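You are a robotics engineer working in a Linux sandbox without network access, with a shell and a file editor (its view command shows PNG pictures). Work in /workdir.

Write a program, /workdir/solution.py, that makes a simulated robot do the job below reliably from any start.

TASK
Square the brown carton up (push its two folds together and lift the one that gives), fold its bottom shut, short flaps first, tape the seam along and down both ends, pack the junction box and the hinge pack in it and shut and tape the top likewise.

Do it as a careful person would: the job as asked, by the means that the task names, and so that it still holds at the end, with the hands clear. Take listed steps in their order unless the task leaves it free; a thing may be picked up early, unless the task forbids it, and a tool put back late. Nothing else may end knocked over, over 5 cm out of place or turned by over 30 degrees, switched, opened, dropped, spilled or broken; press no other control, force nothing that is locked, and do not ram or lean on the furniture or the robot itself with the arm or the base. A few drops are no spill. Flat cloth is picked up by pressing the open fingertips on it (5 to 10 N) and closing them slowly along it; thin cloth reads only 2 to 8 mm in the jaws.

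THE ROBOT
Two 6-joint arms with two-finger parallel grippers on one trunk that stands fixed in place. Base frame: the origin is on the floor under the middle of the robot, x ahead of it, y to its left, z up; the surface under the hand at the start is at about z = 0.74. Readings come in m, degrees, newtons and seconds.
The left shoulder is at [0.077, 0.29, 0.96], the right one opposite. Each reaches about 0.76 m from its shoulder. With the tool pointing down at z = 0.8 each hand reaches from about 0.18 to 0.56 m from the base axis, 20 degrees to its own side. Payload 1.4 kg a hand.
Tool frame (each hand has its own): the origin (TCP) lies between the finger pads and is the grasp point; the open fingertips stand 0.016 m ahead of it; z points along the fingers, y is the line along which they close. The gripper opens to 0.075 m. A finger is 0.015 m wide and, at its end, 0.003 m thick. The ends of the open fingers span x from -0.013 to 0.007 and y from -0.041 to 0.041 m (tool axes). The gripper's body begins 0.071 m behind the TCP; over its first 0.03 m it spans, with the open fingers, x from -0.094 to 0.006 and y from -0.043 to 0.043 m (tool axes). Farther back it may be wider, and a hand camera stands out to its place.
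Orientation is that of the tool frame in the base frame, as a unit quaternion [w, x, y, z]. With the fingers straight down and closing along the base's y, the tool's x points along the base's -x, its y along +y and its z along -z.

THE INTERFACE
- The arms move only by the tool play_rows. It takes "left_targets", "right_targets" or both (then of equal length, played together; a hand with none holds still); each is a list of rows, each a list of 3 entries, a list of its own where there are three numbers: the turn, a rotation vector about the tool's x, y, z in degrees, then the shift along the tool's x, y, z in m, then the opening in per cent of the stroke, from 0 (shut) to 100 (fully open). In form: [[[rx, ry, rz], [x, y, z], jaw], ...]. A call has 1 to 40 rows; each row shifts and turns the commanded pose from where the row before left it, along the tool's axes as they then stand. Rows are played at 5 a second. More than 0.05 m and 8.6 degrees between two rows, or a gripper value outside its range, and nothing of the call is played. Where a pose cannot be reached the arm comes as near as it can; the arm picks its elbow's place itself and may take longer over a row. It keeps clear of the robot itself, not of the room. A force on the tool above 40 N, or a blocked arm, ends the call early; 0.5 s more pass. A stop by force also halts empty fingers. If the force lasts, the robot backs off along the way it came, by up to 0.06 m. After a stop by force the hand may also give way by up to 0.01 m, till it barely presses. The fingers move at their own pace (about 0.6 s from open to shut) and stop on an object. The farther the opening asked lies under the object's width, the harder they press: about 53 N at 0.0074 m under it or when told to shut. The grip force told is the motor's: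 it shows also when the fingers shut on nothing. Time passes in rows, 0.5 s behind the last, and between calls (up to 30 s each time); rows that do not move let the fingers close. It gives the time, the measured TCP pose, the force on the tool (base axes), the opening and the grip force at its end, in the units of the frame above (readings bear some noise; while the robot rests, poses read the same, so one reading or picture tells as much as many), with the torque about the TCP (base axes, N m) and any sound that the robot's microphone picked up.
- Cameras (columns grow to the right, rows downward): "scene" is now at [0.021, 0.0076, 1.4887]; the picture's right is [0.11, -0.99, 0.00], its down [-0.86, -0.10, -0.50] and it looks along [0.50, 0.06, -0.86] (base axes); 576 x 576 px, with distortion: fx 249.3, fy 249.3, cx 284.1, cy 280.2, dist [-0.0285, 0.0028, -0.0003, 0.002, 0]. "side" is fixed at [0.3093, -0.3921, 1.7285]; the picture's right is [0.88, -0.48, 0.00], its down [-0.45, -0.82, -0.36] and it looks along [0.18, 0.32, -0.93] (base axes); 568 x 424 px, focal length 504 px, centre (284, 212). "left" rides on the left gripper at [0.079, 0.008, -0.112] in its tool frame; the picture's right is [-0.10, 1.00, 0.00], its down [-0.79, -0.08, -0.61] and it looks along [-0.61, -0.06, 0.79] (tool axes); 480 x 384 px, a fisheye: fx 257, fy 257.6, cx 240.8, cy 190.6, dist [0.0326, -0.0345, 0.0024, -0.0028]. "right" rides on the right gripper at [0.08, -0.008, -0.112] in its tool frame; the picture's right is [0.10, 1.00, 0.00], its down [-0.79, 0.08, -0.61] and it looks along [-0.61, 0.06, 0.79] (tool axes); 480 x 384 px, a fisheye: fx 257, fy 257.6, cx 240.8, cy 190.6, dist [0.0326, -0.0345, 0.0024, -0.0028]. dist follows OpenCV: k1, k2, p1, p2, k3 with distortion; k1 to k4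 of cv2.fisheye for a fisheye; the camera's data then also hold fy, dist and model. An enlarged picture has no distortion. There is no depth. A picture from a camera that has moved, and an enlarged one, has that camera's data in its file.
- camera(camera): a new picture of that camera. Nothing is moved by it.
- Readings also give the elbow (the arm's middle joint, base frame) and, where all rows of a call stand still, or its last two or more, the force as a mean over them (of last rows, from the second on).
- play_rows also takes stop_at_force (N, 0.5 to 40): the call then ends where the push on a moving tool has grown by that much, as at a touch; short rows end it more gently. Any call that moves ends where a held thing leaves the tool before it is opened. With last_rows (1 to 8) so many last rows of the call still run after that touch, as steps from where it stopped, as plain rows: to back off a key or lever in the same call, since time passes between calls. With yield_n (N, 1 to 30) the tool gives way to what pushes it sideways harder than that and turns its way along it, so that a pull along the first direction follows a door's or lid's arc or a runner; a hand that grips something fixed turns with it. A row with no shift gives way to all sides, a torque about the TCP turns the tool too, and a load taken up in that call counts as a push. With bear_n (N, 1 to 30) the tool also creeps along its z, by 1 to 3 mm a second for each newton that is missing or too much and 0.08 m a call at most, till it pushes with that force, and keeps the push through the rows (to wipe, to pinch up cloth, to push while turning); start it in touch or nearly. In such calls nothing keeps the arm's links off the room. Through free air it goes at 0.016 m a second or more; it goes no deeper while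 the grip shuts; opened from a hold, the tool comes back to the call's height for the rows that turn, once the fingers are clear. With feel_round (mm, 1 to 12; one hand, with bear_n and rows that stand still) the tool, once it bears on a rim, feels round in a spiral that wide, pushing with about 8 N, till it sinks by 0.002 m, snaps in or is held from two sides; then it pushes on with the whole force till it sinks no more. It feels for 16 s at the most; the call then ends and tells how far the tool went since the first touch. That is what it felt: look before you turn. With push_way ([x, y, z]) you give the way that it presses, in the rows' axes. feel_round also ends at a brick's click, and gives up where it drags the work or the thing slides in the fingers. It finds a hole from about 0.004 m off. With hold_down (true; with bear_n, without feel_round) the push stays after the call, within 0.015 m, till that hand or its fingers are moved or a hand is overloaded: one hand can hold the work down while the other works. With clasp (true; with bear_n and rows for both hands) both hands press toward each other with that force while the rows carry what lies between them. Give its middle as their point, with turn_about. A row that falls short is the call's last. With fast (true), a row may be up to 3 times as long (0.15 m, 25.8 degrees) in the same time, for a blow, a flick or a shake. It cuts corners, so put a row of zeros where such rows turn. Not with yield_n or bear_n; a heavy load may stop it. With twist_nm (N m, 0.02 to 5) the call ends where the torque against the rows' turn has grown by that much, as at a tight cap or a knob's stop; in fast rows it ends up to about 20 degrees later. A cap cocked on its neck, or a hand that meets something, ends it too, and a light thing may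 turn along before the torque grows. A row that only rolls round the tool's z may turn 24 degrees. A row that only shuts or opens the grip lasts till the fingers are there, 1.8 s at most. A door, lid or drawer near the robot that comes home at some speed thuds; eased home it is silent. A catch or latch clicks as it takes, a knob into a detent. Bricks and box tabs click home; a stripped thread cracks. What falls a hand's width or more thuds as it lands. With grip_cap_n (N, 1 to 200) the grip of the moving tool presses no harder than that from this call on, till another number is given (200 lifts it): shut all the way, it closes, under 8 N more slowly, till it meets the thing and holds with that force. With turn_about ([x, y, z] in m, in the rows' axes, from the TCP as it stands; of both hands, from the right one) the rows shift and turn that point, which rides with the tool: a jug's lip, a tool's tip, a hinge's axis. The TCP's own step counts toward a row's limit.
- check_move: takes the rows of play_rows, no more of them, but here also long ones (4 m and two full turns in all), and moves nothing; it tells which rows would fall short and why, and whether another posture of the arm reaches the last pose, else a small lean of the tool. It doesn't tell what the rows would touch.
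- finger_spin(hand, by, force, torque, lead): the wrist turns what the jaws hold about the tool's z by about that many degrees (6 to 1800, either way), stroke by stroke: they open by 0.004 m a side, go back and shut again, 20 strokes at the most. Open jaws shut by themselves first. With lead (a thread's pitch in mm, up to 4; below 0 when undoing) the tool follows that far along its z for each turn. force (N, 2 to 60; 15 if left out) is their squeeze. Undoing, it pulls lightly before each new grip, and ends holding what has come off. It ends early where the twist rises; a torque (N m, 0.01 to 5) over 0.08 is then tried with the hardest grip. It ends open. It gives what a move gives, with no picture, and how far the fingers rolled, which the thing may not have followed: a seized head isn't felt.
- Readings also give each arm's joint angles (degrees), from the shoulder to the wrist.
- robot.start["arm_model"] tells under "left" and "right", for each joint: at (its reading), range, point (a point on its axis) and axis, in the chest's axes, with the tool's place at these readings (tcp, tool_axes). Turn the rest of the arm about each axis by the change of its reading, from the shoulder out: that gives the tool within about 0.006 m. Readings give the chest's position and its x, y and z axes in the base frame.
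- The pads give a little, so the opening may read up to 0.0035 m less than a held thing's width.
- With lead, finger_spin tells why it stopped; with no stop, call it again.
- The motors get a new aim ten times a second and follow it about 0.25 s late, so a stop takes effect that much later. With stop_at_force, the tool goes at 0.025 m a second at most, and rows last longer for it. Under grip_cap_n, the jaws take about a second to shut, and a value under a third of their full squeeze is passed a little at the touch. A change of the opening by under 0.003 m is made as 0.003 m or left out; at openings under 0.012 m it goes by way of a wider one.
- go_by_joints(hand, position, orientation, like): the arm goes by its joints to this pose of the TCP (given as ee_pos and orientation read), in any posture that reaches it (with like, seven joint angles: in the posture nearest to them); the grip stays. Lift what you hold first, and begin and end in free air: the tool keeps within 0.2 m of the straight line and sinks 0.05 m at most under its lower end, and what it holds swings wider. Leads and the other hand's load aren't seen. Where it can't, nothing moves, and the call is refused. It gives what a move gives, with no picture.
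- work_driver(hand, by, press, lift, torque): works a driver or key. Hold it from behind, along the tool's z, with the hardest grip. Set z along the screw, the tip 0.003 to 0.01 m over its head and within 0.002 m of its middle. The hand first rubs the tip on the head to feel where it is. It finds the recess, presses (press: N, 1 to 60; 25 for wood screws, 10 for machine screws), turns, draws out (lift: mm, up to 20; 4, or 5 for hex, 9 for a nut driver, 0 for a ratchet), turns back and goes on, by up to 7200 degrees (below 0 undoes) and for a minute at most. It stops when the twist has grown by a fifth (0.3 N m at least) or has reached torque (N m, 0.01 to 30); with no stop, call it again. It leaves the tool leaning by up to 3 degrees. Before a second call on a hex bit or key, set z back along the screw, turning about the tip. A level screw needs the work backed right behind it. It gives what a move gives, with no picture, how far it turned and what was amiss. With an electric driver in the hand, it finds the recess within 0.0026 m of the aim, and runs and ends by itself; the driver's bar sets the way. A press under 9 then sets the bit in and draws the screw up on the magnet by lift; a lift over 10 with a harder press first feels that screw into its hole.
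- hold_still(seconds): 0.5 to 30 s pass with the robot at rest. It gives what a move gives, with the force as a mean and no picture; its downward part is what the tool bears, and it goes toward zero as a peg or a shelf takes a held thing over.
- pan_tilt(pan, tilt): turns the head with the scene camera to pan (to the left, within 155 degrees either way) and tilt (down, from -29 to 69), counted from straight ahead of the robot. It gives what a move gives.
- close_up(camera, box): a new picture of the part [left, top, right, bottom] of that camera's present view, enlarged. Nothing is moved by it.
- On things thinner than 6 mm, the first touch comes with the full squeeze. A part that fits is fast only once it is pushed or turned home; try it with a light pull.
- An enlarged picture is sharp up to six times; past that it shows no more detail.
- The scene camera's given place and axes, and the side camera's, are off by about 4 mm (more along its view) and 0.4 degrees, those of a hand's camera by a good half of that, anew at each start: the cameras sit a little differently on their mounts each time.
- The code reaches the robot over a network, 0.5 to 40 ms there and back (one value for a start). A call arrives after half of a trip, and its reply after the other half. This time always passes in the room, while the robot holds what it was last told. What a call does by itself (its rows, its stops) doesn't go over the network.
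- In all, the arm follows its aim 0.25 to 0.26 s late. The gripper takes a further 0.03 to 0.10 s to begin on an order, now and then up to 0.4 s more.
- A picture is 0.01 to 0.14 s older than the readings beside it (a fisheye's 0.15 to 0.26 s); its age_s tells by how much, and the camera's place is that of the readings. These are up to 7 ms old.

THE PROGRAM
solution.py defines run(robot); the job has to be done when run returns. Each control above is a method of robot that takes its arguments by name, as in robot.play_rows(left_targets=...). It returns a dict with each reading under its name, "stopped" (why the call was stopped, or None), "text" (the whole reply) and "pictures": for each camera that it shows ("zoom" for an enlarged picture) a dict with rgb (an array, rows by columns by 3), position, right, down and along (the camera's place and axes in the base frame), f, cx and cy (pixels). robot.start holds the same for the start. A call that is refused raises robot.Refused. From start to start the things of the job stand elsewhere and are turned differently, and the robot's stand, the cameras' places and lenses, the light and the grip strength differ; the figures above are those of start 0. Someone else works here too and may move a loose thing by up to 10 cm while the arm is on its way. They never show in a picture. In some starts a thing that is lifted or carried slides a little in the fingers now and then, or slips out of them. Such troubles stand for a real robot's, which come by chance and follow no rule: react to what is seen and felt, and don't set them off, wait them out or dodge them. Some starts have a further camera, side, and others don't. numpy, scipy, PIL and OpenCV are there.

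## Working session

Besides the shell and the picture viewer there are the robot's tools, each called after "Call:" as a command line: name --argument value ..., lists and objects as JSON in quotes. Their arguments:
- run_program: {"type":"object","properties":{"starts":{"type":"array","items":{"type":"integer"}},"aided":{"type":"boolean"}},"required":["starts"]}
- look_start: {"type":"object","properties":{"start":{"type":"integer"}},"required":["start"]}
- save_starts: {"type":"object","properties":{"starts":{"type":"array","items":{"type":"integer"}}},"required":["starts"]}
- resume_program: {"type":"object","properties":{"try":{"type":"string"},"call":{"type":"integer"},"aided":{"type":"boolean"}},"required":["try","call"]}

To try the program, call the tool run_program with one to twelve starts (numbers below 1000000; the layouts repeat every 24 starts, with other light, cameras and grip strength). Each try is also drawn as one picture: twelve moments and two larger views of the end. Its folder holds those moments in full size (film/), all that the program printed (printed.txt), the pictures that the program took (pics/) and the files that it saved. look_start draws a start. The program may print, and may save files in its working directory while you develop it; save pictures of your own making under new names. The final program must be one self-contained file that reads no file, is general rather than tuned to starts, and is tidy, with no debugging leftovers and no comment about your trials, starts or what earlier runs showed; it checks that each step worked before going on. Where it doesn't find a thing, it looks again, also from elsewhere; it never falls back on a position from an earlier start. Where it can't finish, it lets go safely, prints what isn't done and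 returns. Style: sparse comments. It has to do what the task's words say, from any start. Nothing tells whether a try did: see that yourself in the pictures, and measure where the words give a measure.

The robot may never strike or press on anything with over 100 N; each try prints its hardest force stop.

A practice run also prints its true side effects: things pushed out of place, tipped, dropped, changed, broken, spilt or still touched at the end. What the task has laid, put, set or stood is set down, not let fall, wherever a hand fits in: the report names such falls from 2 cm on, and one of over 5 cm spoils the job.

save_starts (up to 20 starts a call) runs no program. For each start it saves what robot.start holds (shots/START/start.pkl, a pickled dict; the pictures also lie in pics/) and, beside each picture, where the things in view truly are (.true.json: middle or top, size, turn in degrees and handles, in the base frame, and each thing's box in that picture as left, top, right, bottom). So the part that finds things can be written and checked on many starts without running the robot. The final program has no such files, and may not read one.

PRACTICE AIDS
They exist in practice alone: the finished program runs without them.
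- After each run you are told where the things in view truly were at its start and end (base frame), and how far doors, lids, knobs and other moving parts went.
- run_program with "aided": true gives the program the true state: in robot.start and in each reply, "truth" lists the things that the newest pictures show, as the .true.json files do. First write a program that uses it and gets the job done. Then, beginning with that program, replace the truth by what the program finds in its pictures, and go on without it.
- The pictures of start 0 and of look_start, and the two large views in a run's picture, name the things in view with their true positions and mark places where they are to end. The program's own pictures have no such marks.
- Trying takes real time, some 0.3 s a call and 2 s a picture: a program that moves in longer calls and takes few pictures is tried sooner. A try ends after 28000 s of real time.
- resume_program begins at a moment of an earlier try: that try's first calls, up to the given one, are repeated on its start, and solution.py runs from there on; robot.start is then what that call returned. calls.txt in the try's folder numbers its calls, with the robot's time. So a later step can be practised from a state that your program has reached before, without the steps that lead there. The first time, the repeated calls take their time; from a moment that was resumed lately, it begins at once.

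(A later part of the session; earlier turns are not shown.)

```bash
cd /workdir && cat src/work.py src/dev.py exp/e59.py
```

```text
class Work(Taper):
    """The steps of the job."""

    def choose_spot(self, gap):
        """Where the carton is to stand: in good reach of both hands, with room to turn it and to lay it down to the right."""
        spots = grid(self.z)[200:440:4, 480:880:8].reshape(-1, 3)
        lacks = (0.11 - at(inv(self.bench), spots)[:, 0], gap - distance(spots, [self.leaflet]), 0.115 - distance(spots - Y * 0.14, self.fixtures()[1:]))
        return spots[np.argmin(np.linalg.norm((spots[:, :2] - (0.475, -0.04)) / (0.03, 0.06), axis=1) + (np.maximum(lacks, 0) ** 2).sum(0) / 0.012 ** 2)]

    def prepare(self):
        self.survey()
        self.spot, self.site = self.choose_spot(0.19), self.choose_spot(0.155); print("spot", self.spot, self.site)

    def shut_bottom(self):
        self.stand(self.site + X * 0.01, (-106, -98))
        self.seal()

    def turn_over(self):
        self.lay_down()
        self.stand(self.site, (-55, -45, -35))

    def fill(self):
        self.pack("hinge pack", -1)
        self.pack("junction box", 1)
        self.drag = 2.0

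    def steps(self):
        return [("find the things", self.prepare), ("square the carton", self.square), ("shut and tape the bottom", self.shut_bottom),
                ("turn the carton over", self.turn_over), ("pack the goods", self.fill), ("shut and tape the top", self.seal)]


import copy, pickle, time, os, json
np.set_printoptions(precision=4, suppress=True, linewidth=200)


class Counter:
    def __init__(self, robot, n):
        self._r, self.n, self.start, self.Refused = robot, n, robot.start, robot.Refused

    def __getattr__(self, name):
        f = getattr(self._r, name)
        def call(**k):
            self.n += 1
            if self.n > globals().get("CAP", 1300): raise RuntimeError("cap")
            return f(**k)
        return call


class Dev(Bot):
    job = None

    def __init__(self, robot):
        st = globals().get("RESUME")
        Bot.__init__(self, Counter(robot, st["n"] if st else 0))
        self.log, self.truth, self.cams = [], {}, {}
        if st:
            self.cmd = {s: np.array(v) for s, v in st["cmd"].items()}
            self.sent = {s: np.array(v) for s, v in st["sent"].items()}
            self.drag = {s: np.array(v) for s, v in st["drag"].items()}
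            self.jaw = st["jaw"]
            self.truth = st["truth"]
            self.errors, self.load = {s: np.r_[v, np.zeros(12)][:18] for s, v in st["offset"].items()}, st["load"]
        self.note(robot.start); SLIP.update({s: a[:6] for s, a in self.errors.items()})

    def note(self, r):
        self.fresh = set()
        for t in r.get("truth", []) or []:
            n = t["name"].replace("brown carton ", "")
            self.truth[n] = t
            self.fresh.add(n)

    def after(self):
        self.note(self.last)
        self.log.append(dict(n=self.robot.n, offset=dict(self.errors), load=dict(self.load), job=copy.deepcopy({k: v for k, v in vars(self.job).items() if k not in ("bot", "robot", "top", "latest")}) if self.job else None, cmd={s: T.tolist() for s, T in self.cmd.items()}, sent={s: T.tolist() for s, T in self.sent.items()}, drag={s: T.tolist() for s, T in self.drag.items()}, jaw=dict(self.jaw), truth=dict(self.truth), fresh=list(self.fresh),
                             r={k: v for k, v in self.last.items() if k not in ("pictures", "truth")}))
        pickle.dump(self.log, open("log.pkl", "wb"))
        extra = [l for l in self.last["text"].split("\n") if not re.match(r"(left|right)[_ ](ee_pos|orientation|force|mean force|torque|opening|finger_force|joint|elbow)|chest|head|clock|stopped in|stops so far", l)]
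        if extra:
            print(*[e.replace("heard: ", "*") for e in extra], end=" ")

    def show(self, tag, *sides):
        print(f"[{self.robot.n}] {tag}", end="")
        for s in sides:
            M, C = self.hand(s), self.cmd[s]
            print(f" {s[0].upper()}: p", M[:3, 3].round(3), "dp", ((M[:3, 3] - C[:3, 3]) * 1000).round(0).astype(int),
                  "F", self.force(s).round(0).astype(int), "op", round(self.opening(s) * 1000, 1), end="")
        print()

    def carton(self):
        T = self.truth
        f = lambda n: (("%d" if n in self.fresh else "(%d)") % T[n]["now"]) if n in T else "?"
        c = T.get("inside", {})
        print("     walls", f("left wall"), f("right wall"), f("back wall"), "| bot LRFB", *[f(s + " bottom flap") for s in ("left", "right", "front", "back")],
              "| top", *[f(s + " top flap") for s in ("left", "right", "front", "back")], "|", c.get("top"), c.get("yaw"),
              *([T["brown carton"]["centre"], T["brown carton"]["tilt"]] if "brown carton" in self.fresh else []))

    def zoom(self, cam, P, size):
        if cam not in self.cams or cam in SIDES:
            self.cams[cam] = {k: v for k, v in self.robot.camera(camera=cam)["pictures"][cam].items()}
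        c = self.cams[cam]
        u = project(c, P)
        h = size / 2 * c["f"] / ((np.asarray(P) - c["position"]) @ c["along"])
        H, W = c["rgb"].shape[:2]
        box = [max(0, u[0] - h), max(0, u[1] - h), min(W, u[0] + h), min(H, u[1] + h)]
        try:
            r = self.robot.close_up(camera=cam, box=[int(round(v)) for v in box])
        except self.robot.Refused as e:
            print("zoom refused", e); return
        self.note(r)
        r["pictures"]["zoom"]["rgb"]
        return r["pictures"]["zoom"]

    def head(self, P):
        d = np.asarray(P) - vec(0, 0, 1.5)
        self.last = self.robot.pan_tilt(pan=float(np.degrees(np.arctan2(d[1], d[0]))), tilt=float(min(68, np.degrees(np.arctan2(-d[2], np.hypot(*d[:2]))))))
        self.cams.pop("scene", None)
        self.after()


def quiet(fn):
    """Sends the prints to out.txt."""
    def run(robot):
        import contextlib, traceback
        with open("out.txt", "w") as f, contextlib.redirect_stdout(f):
            try:
                fn(robot)
            except Exception:
                traceback.print_exc(file=f)
    return run


def flat(b):
    c=b.truth["inside"]; z=b.truth["junction box"]["foot_top_z"][0]
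    return pose([c["top"][0],c["top"][1],z],rot(Z,c["yaw"]))@pose([0,0.0397,0]), c["yaw"]


def gunframe(b):
    g = b.truth["red tape gun"]
    return pose(g["handles"][0], rot(Z, g["yaw"]))


def guntruth(b):
    g = b.truth["red tape gun"]; h = vec(*g["handles"][0]); d = vec(*g["centre"]) - h
    R0 = b.read("right")[:3, :3] @ (b.job.H[:3, :3] if b.job.H is not None else np.array([[0, 0, -1], [0, 1, 0], [1, 0, 0.0]]))
    def err(w):
        R = expm(w) @ R0
        return np.r_[(R @ vec(0.0933, 0.0173, 0) - d) * 10, R[2, 2] - np.cos(np.radians(g["tilt"])), w * 0.02]
    return pose(h, expm(least_squares(err, np.zeros(3)).x) @ R0)


WALLS = ("front", "right", "back", "left")


def cartontruth(b):
    T = b.truth
    th = [T[n]["now"] if n != "back wall" else 180 - T[n]["now"] for n in ("left wall", "right wall", "back wall") if n in b.fresh] or [getattr(b, "th", 2 if "left wall" not in T else T["left wall"]["now"])]
    b.th = th = th[0]
    names = ["brown carton"] + [w + " wall" for w in WALLS[1:]] + [w + e for e in (" bottom flap", " top flap") for w in WALLS]
    flaps = vec(*[T[n]["now"] if n in T else 0 for n in names[4:]])
    A, B = [], []
    for n, (P, half) in zip(names, boards(th, flaps)):
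        if n in b.fresh:
            A.append(P[:3, 3]); B.append(T[n]["centre"])
            if "pivot" in T[n] and "flap" in n:
                A.append(at(P, Y * FLAP / 2 * (1 if "bottom" in n else -1))); B.append(T[n]["pivot"])
    if "inside" in b.fresh:
        A.append(vec(-arc(SHORT / 2, th)[0], -0.0397, 0)); B.append(T["inside"]["top"])
    c = T.get("brown carton") or T["inside"]
    K = T.get("K")
    if K is None:
        K = pose(T["inside"]["top"], rot(Z, c["yaw"])) @ pose(Y * 0.0397)
    if len(A) > 1:
        A, B = np.array(A), np.array(B)
        K = nudged(K, least_squares(lambda d: np.r_[(at(nudged(K, d), A) - B).ravel(), d * 0.002], np.zeros(6)).x)
    T["K"] = K
    return K, th, flaps


class Aided(Work):
    flipped, hybrid = False, False

    def zoom(self, point, size):
        close = self.robot.close_up
        def spy(**k):
            r = close(**k); self.bot.note(r); return r
        self.robot.close_up = spy
        try: return Work.zoom(self, point, size)
        finally: del self.robot.close_up

    def look(self, point, size):
        global CAM
        CAM = Work.look(self, point, size)
        return CAM

    def see(self, *beliefs):
        beliefs = beliefs or [self.carton]
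        K, a, f = Work.see(self, *beliefs)
        if not self.bot.truth:
            print(f"[{self.robot.n}] see", K[:2, 3].round(3), round(heading(K[:3, 0])), round(a), f[4:].round()); return K, a, f
        T, th, g = self.truly()
        pickle.dump(dict(cam={k: v for k, v in CAM.items() if k not in ("shade", "pale", *TINTS)}, wood=self.wood, leaflet=self.leaflet, z=self.z, beliefs=beliefs, truth=(T, th, g), fresh=self.bot.fresh), open(f"see{self.robot.n:03}.pkl", "wb"))
        print(re.sub(" +", " ", f"[{self.robot.n}] see {K[:2, 3].round(3)} {heading(K[:3, 0]):.0f} err {((K - T)[:3, 3] * 1000).round().astype(int)} {np.degrees(logm(K[:3, :3] @ T[:3, :3].T)).round().astype(int)} a {a:.0f}/{th:.0f} f {f[4:].round().astype(int)}/{g[4:].round().astype(int)}"))
        if self.hybrid:
            self.carton = K, a, g
        return self.carton

    def truly(self):
        K, a, f = cartontruth(self.bot)
        alike = [(K, a, f), (K @ pose(R=rot(Z, 180)), 180 - a, f[[4, 7, 6, 5, 0, 3, 2, 1]])]
        alike += [(K @ pose((0, 0, arc(SHORT, a)[1] - SHORT), rot(Y, 180)), a, f[[2, 3, 0, 1, 6, 7, 4, 5]]) for K, a, f in alike]
        return max(alike, key=lambda c: (c[0][:3, :3] * self.carton[0][:3, :3]).sum())


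def begin(robot):
    if "RESUMES" in globals():
        globals()["RESUME"] = min(RESUMES, key=lambda e: np.linalg.norm(np.r_[robot.start["left_ee_pos"], robot.start["right_ee_pos"]] - e["r"]))
    b = Dev(robot)
    j = Aided(b)
    b.job = j
    if "RESUME" in globals():
        vars(j).update(RESUME["job"])
    def st(tag, *sides):
        if not b.truth: return print(f"[{b.robot.n}] {tag}", *[f"{b.opening(h) * 1000:.1f}" for h in sides])
        K, th, f = cartontruth(b)
        I = lambda v: ",".join(str(int(round(x))) for x in np.ravel(v))
        now = np.r_[K[:3, 3] * 1000, Rotation.from_matrix(K[:3, :3]).as_euler('ZYX', True), th]
        s = f"{b.robot.n} {tag}"
        if abs(now - getattr(b, "k0", 999)).max() > 2.5: s += f" K{I(now[:3])} ypr{I(now[3:6])} a{I(th)}"; b.k0 = now
        if abs(f - getattr(b, "f0", 999)).max() > 2.5: s += " f" + I(f); b.f0 = f
        for h in sides:
            s += f" {h[0].upper()}{I(at(inv(K) @ b.hand(h), TIP) * 1000)} F{I(b.force(h))} o{b.opening(h) * 1000:.0f}"
        print(s)
    def snap(size=0.45, cam="side", P=None):
        b.zoom(cam if cam != "side" or "side" in robot.start["pictures"] else "scene", cartontruth(b)[0][:3, 3] if P is None else P, size)
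    def gh(j):
        if not b.truth: return
        cams = [j.look(at(b.hand("right") @ j.H, GUN_MIDDLE), 0.45), j.glance("right")]
        D = inv(b.hand("right") @ j.H) @ guntruth(b)
        pickle.dump(dict(cams=[{k: v for k, v in c.items() if k not in ("shade", *TINTS)} for c in cams], woods=[j.wood, j.eyes["right"][1]], hand=b.hand("right"), H=j.H, G=guntruth(b), K=j.carton, T=j.truly()), open(f"gun{b.robot.n:04}.pkl", "wb"))
        print("inhand", ((at(D, ROLLER) - ROLLER) * 1000).round(), np.degrees(logm(D[:3, :3])).round())
    def gt(name, s=None, pad=None):
        if name not in b.truth: return
        t = b.truth[name]; I = lambda v: ",".join(str(int(round(x))) for x in np.ravel(v))
        print(b.robot.n, name, I(vec(*t["centre"]) * 1000) if s else I(at(inv(j.truly()[0]), t["centre"]) * 1000), t["yaw"], t["tilt"], *(["pad", I((at(b.hand(s), pad) - t["centre"]) * 1000), "F", I(b.force(s))] if s else []), "" if name in b.fresh else "stale")
    globals().update(st=st, snap=snap, gt=gt, gh=gh)
    return b, j
GROL = vec(0.2345, -0.0335, 0)


def GR(h, a):
    x = vec(np.cos(np.radians(a)), 0, -np.sin(np.radians(a))); y = vec(-x[2], 0, x[0])
    return rot(Z, h) @ np.column_stack([x, y, np.cross(x, y)])


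def gst(b, tag):
    if not b.truth: return print(b.robot.n, tag)
    G = guntruth(b); K, th, f = cartontruth(b)
    K = b.job.truly()[0]; I = lambda v: " ".join(str(int(round(x))) for x in np.ravel(v))
    print(b.robot.n, tag, "K", I(K[:2, 3] * 1000), I(heading(K[:3, 0])), "roller", I((at(inv(K) @ G, GROL) - Y * HEIGHT) * 1000), "hat", I([np.degrees(np.arctan2(G[0, 2], -G[1, 2])), np.degrees(np.arctan2(-G[2, 0], G[2, 1])), b.truth["red tape gun"]["tilt"]]), "F", I(b.force("right")),
          "" if "red tape gun" in b.fresh else "STALE")



def gs(b, e):
    if not b.truth: return
    G = guntruth(b); K = b.job.truly()[0]; I = lambda v: " ".join(str(int(round(x))) for x in np.ravel(v))
    print("(" + I((at(inv(K) @ G, GROL) - Y * HEIGHT) * 1000), "|", I(e) + ")", end="")



def bare(c):
    return {k: v for k, v in c.items() if k not in ("shade", *TINTS)}


def gv(j, cam, G, x):
    if j.bot.truth: pickle.dump(dict(cam=bare(cam), wood=j.eyes["right"][1], G=G, x=x), open(f"butt{j.robot.n:04}.pkl", "wb"))


def gd(j, cam, K, u):
    if j.bot.truth: pickle.dump(dict(cam=bare(cam), wood=j.wood, K=K, u=u, true=at(inv(j.truly()[0]) @ guntruth(j.bot), ROLLER) - Y * HEIGHT), open(f"roll{j.robot.n:04}.pkl", "wb"))

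def run(robot):
    b,j=begin(robot)
    try:
        for name,step in j.steps():
            step(); print("DONE",name,b.robot.n,round(b.last["clock"]))
        j.stand_back(); j.see()
    except Halt as e: print('HALT',e); j.recover(); j.see()
    finally:
        robot.pan_tilt(pan=120,tilt=0)
```

```bash
cd /workdir && cat src/move.py src/goods.py src/tape.py
```

```text
ORIGIN = np.zeros(3)
REST = {s: pose((0.36, k * 0.27 - 0.05, 1.03), down(-k * 15, 35)) for s, k in SIGN.items()}
GUN_PARTS = (ORIGIN, (0.064, 0.013, 0.016)), ((0.126, 0.027, 0), (0.055, 0.055, 0.029)), ((0.21, -0.022, 0), (0.038, 0.025, 0.029))
TRUNK = pose(Z * 0.7), vec(0.155, 0.33, 0.22)


def tries(count, trouble):
    """Counts the tries at a step and halts the job when they are used up."""
    yield from range(count)
    raise Halt(trouble)


class Mover(Job):
    """Moves the hands clear of what is known to stand on the bench."""

    def fixtures(self):
        return [self.leaflet] + [(self.G @ pose(p), vec(*half)) for p, half in GUN_PARTS]

    def around(self, *carton, but=None):
        solids = [(pose((0.5, 0, self.z - 0.1)), vec(1, 1, 0.1)), TRUNK, *self.fixtures()[:1 if but == "gun" else None]]
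        solids += [solid for name, solid in self.things.items() if name != but]
        if carton:
            K, angle, flaps = carton
            solids += [(K @ P, half) for n, (P, half) in enumerate(boards(angle, flaps)) if n - 4 != but]
        return solids

    def route(self, side, B, solids, jaw):
        """Of a few ways to B, the one least likely to touch anything or to run a joint into its limit."""
        bot = self.bot
        A, openings = bot.cmd[side], (bot.opening(side), max(jaw * 0.00075, bot.opening(side) * bool(len(bot.cargo[side]))))
        best = np.inf, None
        clear = lambda T, up, back: shifted(T @ pose(-Z * back), Z * up)
        ways = [[]] + [[clear(T, up, back) for T in ends] for up, back in ((0, 0.05), (0.06, 0), (0.06, 0.05), (0.13, 0), (0.1, 0.09)) for ends in ((A,), (B,), (A, B))]
        ways += [[*way[:1], REST[side], *way[1:]] for way in ways[::3]]
        for way in ways:
            path = [A]
            for T in way + [B]:
                path += bot.swing(side, T, path[-1])
            risk = 0.03 * len(path)
            if risk < best[0]:
                fine = np.linspace(path[:-1], path[1:], 3, endpoint=False).reshape(-1, 4, 4)
                gap = np.min([clearance(side, fine, solids, opening, bot.cargo[side]) for opening in openings], 0)
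                risk += np.exp(-gap / 0.008).sum() + 0.1 * np.maximum(4 - ik(side, np.array(path))[1], 0).sum()
                best = min(best, (risk, path[1:], gap.min()), key=lambda found: found[0])
        if best[0] > 4 or best[2] < 0: print("!! route", side, round(best[0], 1), round(best[2] * 1000))
        return best[1]

    def travel(self, solids, jaws=None, **goals):
        self.bot.play(**{s: self.route(s, T, solids, (jaws or {}).get(s, self.bot.jaw[s])) for s, T in goals.items()}, jaws=jaws, rest=1)

    def stand_back(self):
        self.travel(self.around(*self.carton), **PARK)

    def rest(self):
        self.travel(self.around(*self.carton), **REST)

    def recover(self):
        """Lets go of the card and draws both hands back."""
        bot = self.bot
        for s in SIDES:
            with suppress(Stopped):
                bot.load[s], bot.cargo[s] = (0.0, TIP), np.zeros((0, 3))
                bot.go(s, bot.hand(s))
                if not bot.jaw[s] and bot.opening(s) > 0.001:
                    bot.grip(s, min(100, bot.opening(s) / 0.00075 + 25))
                bot.go(s, shifted(bot.hand(s) @ pose(-Z * 0.025), Z * 0.035), speed=0.06)
        with suppress(Stopped):
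            self.rest()

    @contextmanager
    def guarded(self):
        try:
            yield
        except Stopped as why:
            print("!! recover", str(why)[:30])
            self.recover()


def lowered(P):
    return [shifted(P, Z * h) for h in (0.04, 0.012, 0)]


class Packer(Mover):
    """Handles the things that go into the carton."""

    filled = 0.0

    def parking(self, name, half, zones):
        """The best place for a thing in the left hand's reach and out of the zones, and by how much it beats the present one."""
        others = [solid for n, solid in self.things.items() if n != name]
        spots = grid(self.z + half[2])[120:500:8, 680::8].reshape(-1, 3)
        places = np.array([self.things[name][0]] + [pose(p, rot(Z, heading(p - BASE["left"]))) for p in spots])
        points = carried(places, np.r_[CUBE, [Y, -Y]] * half * (1, 1, 0) - Z * half[2])
        x, y, _ = np.moveaxis(at(inv(self.bench), points), -1, 0)
        far = np.linalg.norm((places[:, :3, 3] - BASE["left"])[:, :2], axis=1)
        lacks = [0.02 - np.minimum(x, -y).min(1), abs(far - 0.47) - 0.12] + [gap - distance(points, solids).min(1) for gap, solids in ((0.025, zones), (0.04, others + [self.leaflet]))]
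        cost = np.maximum(lacks, 0).T @ (4, 1, 1, 2) + 0.02 * abs(far - 0.45) + 0.01 * np.linalg.norm(places[:, :3, 3] - places[0, :3, 3], axis=1)
        return places[1 + cost[1:].argmin()], cost[0] - cost[1:].min()

    def draw(self, name):
        """Draws a far thing nearer under the pad of the upper finger."""
        bot, (P, half), solids, options = self.bot, self.things[name], self.around(*self.carton, but=name), []
        for s in SIDES:
            back = unit((BASE[s] - P[:3, 3]) * (1, 1, 0))
            pull = unit(unit((BASE["left"] - P[:3, 3]) * (1, 1, 0)) + 0.3 * back)
            for lean in (30, 40, 50, 60):
                gap = min(0.045, (2 * half[2] - 0.009) / arc(1, lean)[1])
                p = P[:3, 3] + Z * half[2] + back * max(0, min(half[:2] / (abs(back @ P[:3, :2]) + 1e-9)) - arc(gap, lean)[0])
                for flip in (1, -1):
                    pad = vec(0, -flip * gap / 2, 0.016)
                    ends = np.array([tip(p + d, down(heading(-back) + flip * 90, lean, heading(-back)), pad) for d in (Z * 0.035 + back * 0.012, ORIGIN, pull * 0.09)])
                    options.append((min(ease(s, ends, solids[1:], gap).min(), 0.5) - lean / 60, s, pad, pull, ends))
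        score, s, pad, pull, (over, on, end) = max(options, key=lambda option: option[0]); print("draw", s, round(score, 2), pad, on[:3, 2].round(2))
        self.travel(solids + [(P, half)], {s: abs(pad[1]) / 0.000375}, **{**REST, s: over})
        bot.go(s, shifted(over, -Z * 0.03), shifted(on, Z * 0.005), shifted(on, -Z * 0.006), pressing(s, on, -Z * 4, pad), speed=0.04, rest=1); gt(name, s, pad)
        bot.go(s, pressing(s, on, pull * 2 - Z * 5, pad), pressing(s, end, pull * 2 - Z * 5, pad), speed=0.05); gt(name, s, pad)
        bot.go(s, bot.hand(s), shifted(bot.hand(s), Z * 0.06))
        self.things[name] = shifted(P, pull * 0.08), half

    def slots(self, K, half, far):
        """Ways of a thing onto the carton's floor along its far or near wall, leaned to give the fingers room."""
        floor = pose(at(K, -Y * (CREASES[1] - BOARD / 2)), rot(Z, heading(K[:3, 0])))
        across = np.cross(K[:3, 3] - BASE["left"], Z)
        ends = [floor @ pose((u, far * (0.033 - half[1]), 0.003), rot(X, far * lean)) @ pose((0, far * half[1], half[2])) for u in (-0.03, -0.022) for lean in (12, 16, 20)]
        return [[blend(pose(at(floor, (-0.012, 0, 0.225)), rot(across, lean) @ Q[:3, :3]), Q, t) for t in (0, 0.5, 0.85, 1)] for lean in (15, 30, 45) for Q in ends]

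    def grasp(self, P, half, ways, solids):
        """The best grip across a thing's width for taking it from P along one of the ways."""
        options = [(along, lean, flip) for along in (0, -0.012, 0.012, -0.024) for lean in range(-24, 62, 6) for flip in (0, 180)]
        grips = np.array([pose(R=rot(Z, flip)) @ pose((along, 0, half[2] - 0.007 - abs(lean) / 8000), down(0, lean)) for along, lean, flip in options])
        alike = P, P @ pose(R=rot(Z, 180))
        take = np.min([[ease("left", shifted(Q, Z * h) @ grips, solids, 0.075) for Q in alike] for h in (0, 0.05)], 0)
        score = np.array([np.min([take.max(0), *(ease("left", Q @ grips, solids, 2 * half[1] + 0.008) for Q in way)], 0) for way in ways])
        way, grip = np.unravel_index(np.argmax(np.minimum(score, 0.7) - [abs(along) * 8 + abs(lean) / 500 for along, lean, _ in options]), score.shape); print("grasp", score[way, grip].round(2), way, options[grip])
        return score[way, grip], alike[take[:, grip].argmax()], grips[grip], ways[way]

    def carry(self, name, ways):
        """Takes a thing along one of the ways with the left hand and sets it down. False if no grip serves."""
        bot, (P, half), solids = self.bot, self.things[name], self.around(*self.carton, but=name)
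        score, P, grip, way = self.grasp(P, half, ways, solids)
        if score < 0.2:
            return False
        self.travel(solids + [(P, half)], dict(left=100), right=REST["right"], left=shifted(P, Z * 0.05) @ grip)
        cam = self.glance("left")
        if cv2.mean(cam["wood"], cover(cam, [at(P, CUBE[1::2] * half)]))[0] > 0.35:
            raise Stopped("the thing has been moved")
        bot.go("left", P @ grip, speed=0.07)
        bot.grip("left", 0, grip_cap_n=18); st("taken", "left")
        if abs(bot.opening("left") - 2 * half[1]) > 0.008:
            raise Stopped("the grip has missed")
        bot.load["left"], bot.cargo["left"] = (1.3, inv(grip)[:3, 3]), at(inv(grip), CUBE * half)
        try:
            self.set_down(grip, way, solids)
        except Stopped:
            if not bot.jaw["left"] and bot.opening("left") > 0.02:
                self.set_down(grip, lowered(P), solids)
            raise
        self.things[name] = way[-1], half
        return True

    def park(self, name, zones, anyway=False):
        for _ in range(6):
            self.travel(self.around(*self.carton), left=PARK["left"], right=REST["right"])
            P, half = self.good(name)
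            Q, gain = self.parking(name, half, zones)
            if gain < 0.015 and not anyway:
                return
            with self.guarded():
                if self.carry(name, [lowered(Q)]):
                    anyway = False
                else:
                    self.draw(name)

    def pack(self, name, far):
        for _ in tries(6, f"the {name} does not go into the carton"):
            self.travel(self.around(*self.carton), left=PARK["left"])
            K, lowered_in = self.see()[0], False
            with self.guarded():
                lowered_in = self.carry(name, self.slots(K, self.good(name)[1], far))
                if not lowered_in:
                    self.park(name, [(K, vec(0.15, 0.1, 0.12))], anyway=True)
                    continue
            area = self.contents()
            if area > self.filled + (0.0005 if lowered_in else 0.002):
                self.filled = area
                del self.things[name]; gt(name)
                return

    def set_down(self, grip, way, solids):
        bot = self.bot
        bot.go("left", shifted(bot.hand("left"), Z * 0.035))
        self.travel(solids, left=way[0] @ grip)
        bot.go("left", *[Q @ grip for Q in way[1:-1]], speed=0.08)
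        bot.go("left", way[-1] @ grip, speed=0.03); st("down", "left")
        if bot.opening("left") < 0.02:
            raise Stopped("the thing has left the hand")
        bot.load["left"], bot.cargo["left"] = (0.0, TIP), np.zeros((0, 3))
        bot.grip("left", min(100, (bot.opening("left") + 0.009) / 0.00075))
        bot.go("left", bot.cmd["left"] @ pose(-Z * 0.03), speed=0.04)
        bot.go("left", *[Q @ grip @ pose(-Z * 0.015) for Q in way[-3::-1]])

    def contents(self):
        """The area of what lies in the carton, as the left hand's camera sees it from above."""
        K, solids = self.carton[0], self.around(*self.carton)
        out = heading(K[:3, 3] - BASE["left"])
        views = np.array([pose(K[:3, 3], down(spin, slant, out)) @ pose(-Z * 0.32) for slant in range(0, 40, 6) for spin in range(0, 360, 20)]) @ inv(self.eyes["left"][0])
        self.travel(solids, dict(left=100), right=PARK["right"], left=views[ease("left", views, solids, 0.075).clip(max=0.3).argmax()])
        cam = self.glance("left"); cv2.imwrite(f"in{self.robot.n}.png", cam["rgb"][..., ::-1])
        floor = at(K, np.dstack(np.broadcast_arrays(np.linspace(-0.09, 0.09, 90), -0.008, np.linspace(-0.07, 0.07, 70)[:, None])))
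        area = np.prod(sample(cam, floor, cam["grey"] + cam["blue"]), 0).sum() * 0.002 ** 2; print("contents", round(area, 4))
        return area


NOSE, ROLLER, GUN_MIDDLE = vec(0.246, 0, -0.029), vec(0.2345, -0.0335, 0), vec(0.11, 0.015, 0)
FLEX, GUN_GRIP = 0.09, vec(-0.018, 0, -0.005)
GUN_HULL = np.array([p + corner * half for p, half in GUN_PARTS for corner in CUBE])


def reared(t):
    return pose(NOSE, rot(Y, 52 * t)) @ pose(-NOSE)


def gun_way(G):
    """The hand's poses as the gun, loosely held, is reared on its nose, and where the gun then is in the hand."""
    yaw = heading(G[:3, 0])
    level = pose(G[:3, 3], rot(Z, yaw))
    gun = lambda t: level @ reared(t) @ inv(level) @ G
    if G[2, 2] < 0:
        way = [pose(at(gun(t / 2), GUN_GRIP), down(yaw + 180, 27, yaw)) for t in np.linspace(0, 1, 18)]
        return way, inv(way[-1]) @ gun(0.5)
    first = max(range(0, 45, 5), key=lambda lean: min(ik("right", pose(at(G, GUN_GRIP + Z * h), down(yaw, lean)))[1] for h in (0, 0.08)) - lean / 4)
    way = [pose(at(gun(t), GUN_GRIP), down(yaw, first + (75 - first) * t)) for t in np.linspace(0, 1, 18)]
    return way, inv(way[-1]) @ gun(1)


class Taper(Closer):
    """Works the tape gun."""

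    H = None

    def take_gun(self):
        bot = self.bot
        self.travel(self.around(*self.carton), right=PARK["right"])
        G = self.gun()
        self.travel(self.around(*self.carton), dict(right=80), right=shifted(gun_way(G)[0][0], Z * 0.05))
        cam = self.glance("right")
        butt = np.minimum(GUN_RED[0], (-0.01, 1, 1))
        _, x = climb(lambda x: covered(cam, [at(G, butt + (*x, 0))], 2 * cam["red"] - 1) + 1e4 * -x[0], np.zeros(2), 0.008)
        self.astray = G[:3, :2] @ x; print("astray", (x * 1000).round())
        if cv2.mean(cam["red"], cover(cam, [at(G, butt) + self.astray]))[0] < 0.6 or np.linalg.norm(x) > 0.03:
            raise Stopped("the gun has been moved")
        way, H = gun_way(shifted(G, self.astray)); print("gun", ik("right", np.array(way))[1].min().round())
        self.grip_handle(way[0], 15)
        bot.load["right"] = 2.2, ORIGIN
        for part, cap in ((way[:3], 15), (way[3:11], 5.5), (way[11:], 13)):
            bot.play(right=part, grip_cap_n=cap)
        cam = self.glance("right")
        share = cv2.mean(cam["red"], cover(cam, [at(bot.hand("right") @ H, CUBE * (0.012, 0.005, 0.01) + X * 0.035)]))[0]; print("swung", round(share, 2))
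        if share < 0.5:
            self.lower_gun(way)
            raise Stopped("the gun has not swung round")
        bot.grip("right", 0, grip_cap_n=200)
        self.H, bot.load["right"], bot.cargo["right"] = H, (3.3, at(H, GUN_MIDDLE)), at(H, GUN_HULL)
        bot.go("right", shifted(way[-1], Z * 0.025)); gst(bot, "lifted")

    def lay_gun(self):
        way, _ = gun_way(shifted(self.gun_place, self.astray))
        self.carry_gun(shifted(way[-1], Z * 0.025))
        self.bot.go("right", way[-1], speed=0.03, rest=1); gst(self.bot, "nose")
        self.lower_gun(way)
        self.G = self.gun_place

    def tape(self, K):
        """Draws tape from the seam's middle to its right end and down that end."""
        bot, U, V, fix, bias = self.bot, K[:3, 0], K[:3, 2], np.zeros(3), np.zeros(3)
        R = rot(Z, heading(-U) - 5) @ rot(Y, 35) @ rot(X, 90)
        place = lambda u, h: tip(at(K, (u, HEIGHT + h, 0)) + fix - bias, R, ROLLER) @ inv(self.H)

        def lead(u, h, way=ORIGIN, force=0.0, veer=0.0, left=None):
            roller = at(self.H, ROLLER)
            T = pressing("right", shifted(place(u, h), V * veer), way * force, roller)
            bot.play(left=left, right=bot.line("right", T, speed=0.06))
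            error = at(bot.hand("right") + FLEX * (place(u, h) - T), roller) + bias - at(K, (u, HEIGHT + h, 0))
            seen = self.find_roller(K, u) if way[2] and u < 0.09 else None
            if seen is not None:
                news = (seen - at(K, (u, HEIGHT, 0)) - error) * (1, 1, 0) * (0.7 if veer else 1)
                bias[:], error = bias + news, error + news * bool(veer) / 2; print(f"<{news @ U * 1000:.0f},{news @ V * 1000:.0f}>", end="")
            elif way[2] and u < 0 and not veer:
                raise Stopped("the roller is not over the seam")
            fix[:] = np.clip(fix - 0.45 * (error - way * (error @ way)), -0.04, 0.04); gs(bot, error @ K[:3, :3] * 1000)
            return error[2]

        low = self.z + 0.04 - K[2, 3] - HEIGHT
        self.carry_gun(place(0.165, low)); gst(bot, "beside")
        bot.go("right", place(0.14, 0.04), place(-0.015, 0.04), rest=1); gst(bot, "over")
        lead(-0.01, 0.02)
        lead(-0.01, 0.012, -Z, 2)
        bot.go("right", place(-0.015, 0.018))
        lead(-0.015, 0.012, -Z, 3, -0.005)
        bias[2] = -np.median([lead(u, 0.012, -Z, 7, -0.01) for u in np.linspace(-0.015, 0.094, 9)])
        lead(0.095, 0.012, -Z)
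        lead(0.126, 0.012, left=bot.line("left", pressing("left", self.lid_hold(shifted(K, -Z * bias[2]), 0, u=-0.025), -Z * 19)))
        rips = bot.rips
        for _ in range(3):
            lead(0.126, -0.024)
            lead(0.12, -0.024)
            steps = [(-0.024, force) for force in (0, 1.5, 3, 4.5)] + [(-depth, 5) for depth in (0.018, 0.012, 0.01, 0.02, 0.03, 0.04, 0.048, 0.055)]
            if all(h + lead(0.116, h, -U, force) < -0.001 for h, force in steps) and bot.rips > rips + 1:
                break
            bot.go("right", place(0.13, -0.02), place(0.126, 0.012))
        lead(0.116, -0.056, -U)
        bot.go("right", place(0.135, -0.05), place(0.165, low)); print("tab", bot.rips - rips)
        return bot.rips > rips + 1

    def recover(self):
        if self.H is not None and self.bot.opening("right") > 0.012:
            with suppress(Stopped):
                self.bot.go("right", shifted(self.bot.hand("right"), Z * 0.06))
                self.lay_gun()
        self.H = None
        super().recover()

    def tape_half(self, spot):
        done = False
        for _ in tries(5, "the tape does not take"):
            self.shut(spot)
            with self.guarded():
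                self.take_gun()
                done |= self.tape(self.carton[0])
                self.lay_gun()
                self.lift_off()
            self.see()
            if self.G is not self.gun_place:
                self.restore_gun()
                self.see()
            if self.taped(0.005, 0.09) > 0.85 and done:
                return

    def seal(self):
        self.tape_half(self.site)
        self.turn(self.spot, 180, 1.5)
        self.tape_half(self.spot)

    def lower_gun(self, way):
        bot = self.bot
        self.H, bot.load["right"], bot.cargo["right"] = None, (1.0, ORIGIN), np.zeros((0, 3))
        bot.grip("right", 0, grip_cap_n=20)
        bot.play(right=way[::-1], rest=1); gst(bot, "laid")
        bot.load["right"] = 0.0, TIP
        bot.grip("right", 70, grip_cap_n=200)
        bot.go("right", shifted(way[0], Z * 0.08))

    def find_roller(self, K, u):
        """Where the roller stands on the lid, by its black round end; None if that does not show."""
        cam = self.zoom(at(K, (u, HEIGHT, 0.01)), 0.2); gd(self, cam, K, u)
        across, along = np.mgrid[-55:56, -45:46]
        lid = at(K, np.dstack([along, 0 * along, across + 12]) / 1000 + (u, HEIGHT, 0))
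        radius, quarter = np.hypot(across, along), (along <= 0) & (across >= 0)
        outside, inside = (quarter & (abs(radius - r) < 1.6) for r in (14.5, 10.5))
        match = cv2.filter2D(np.log(sample(cam, lid)[0][..., 0] + 10.0), -1, outside / outside.sum() - inside / inside.sum(), borderType=cv2.BORDER_REPLICATE)
        ray = lid.reshape(-1, 3)[match.argmax()] - cam["position"]; self.match = match.max()
        return cam["position"] + ray * (1 + 0.012 / ray[2]) + K[:3, :3] @ (0.002, 0, -0.0215) if match.max() > 0.45 else None

    def grip_handle(self, T, force):
        self.bot.go("right", T, speed=0.05)
        self.bot.grip("right", 0, grip_cap_n=force); st("handle", "right")
        if not 0.015 < self.bot.opening("right") < 0.032:
            raise Stopped("the handle is not in the hand")

    def shift_gun(self, G):
        """Carries the gun, flat as it lies, toward its place or, if it lies on its back, to where it can be turned over."""
        bot, solids = self.bot, self.around(*self.carton, but="gun")
        spots = grid(G[2, 3])[120:440:24, 40:560:32].reshape(-1, 3)
        places = np.array([pose(p, rot(Z, turn) @ G[:3, :3]) for p in spots for turn in range(0, 360, 20)])
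        if G[2, 2] > 0:
            places[0] = self.gun_place
            worth = -np.linalg.norm(places - self.gun_place, axis=(1, 2))
        else:
            worth = np.min([ease("right", places @ inv(G) @ T, solids[1:], 0.06) for T in gun_way(G)[0][::17]], 0).clip(max=0.7)
        points = carried(places, GUN_HULL)
        x, y, _ = np.moveaxis(at(inv(self.bench), points), -1, 0)
        worth += 20 * np.min([x - 0.02, y + 1.1, distance(points, solids[1:]) - 0.03, 0 * x], (0, 2)) - np.linalg.norm(places - G, axis=(1, 2)) / 10
        grips = inv(G) @ [pose(at(G, X * along) - Z * 0.003, down(heading(G[:3, 0]) + flip, lean)) for along in (0.025, 0) for flip in (0, 180) for lean in range(-30, 61, 10)]
        head = [(pose(p), vec(*half)) for p, half in GUN_PARTS[1:]]
        serve = lambda P: np.min([room(grips, head, 0.06), *(ease("right", shifted(P, Z * h) @ grips, solids[1:], 0.06) for h in (0, 0.05))], 0)
        best = np.argsort(-worth)[:40]
        score = 3 * np.minimum([serve(places[n]) for n in best], serve(G).clip(max=0.5)) + worth[best, None] + grips[:, 0, 3]
        n, grip = np.unravel_index(score.argmax(), score.shape)
        start, end, H = G @ grips[grip], places[best[n]] @ grips[grip], inv(grips[grip]); print("shift", score.max().round(2), worth[best[n]].round(2), grip, places[best[n]][:2, 3], heading(places[best[n]][:3, 0]).round())
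        self.travel(self.around(*self.carton), dict(right=80), right=shifted(start, Z * 0.05))
        self.grip_handle(start, 200)
        bot.load["right"], bot.cargo["right"] = (3.3, at(H, GUN_MIDDLE)), at(H, GUN_HULL)
        bot.go("right", shifted(start, Z * 0.025), speed=0.05); gst(bot, "up")
        self.carry_gun(shifted(end, Z * 0.025)); gst(bot, "there")
        self.lower_gun([end, shifted(end, Z * 0.012)])

    def restore_gun(self):
        """Brings a gun that has slipped back to its place, right side up."""
        for _ in range(6):
            self.travel(self.around(*self.carton), right=PARK["right"])
            G = self.gun(); print("restore", G[:2, 3], heading(G[:3, 0]).round(), G[2, 2])
            if abs(at(G - self.gun_place, [ORIGIN, NOSE])).max() < 0.04:
                return
            with self.guarded():
                if G[2, 2] < 0 and ease("right", np.array(gun_way(G)[0]), self.around(*self.carton, but="gun")[1:], 0.06).min() > 0.2:
                    self.take_gun()
                    self.lay_gun()
                else:
                    self.shift_gun(G)

    def carry_gun(self, T):
        """Moves the gun low over the bench."""
        bot, path = self.bot, self.route("right", T, self.around(*self.carton, but="gun")[1:], 0)
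        bot.play(right=[shifted(P, Z * max(0, self.z + 0.016 - at(P, bot.cargo["right"])[:, 2].min())) for P in path], rest=1)
```

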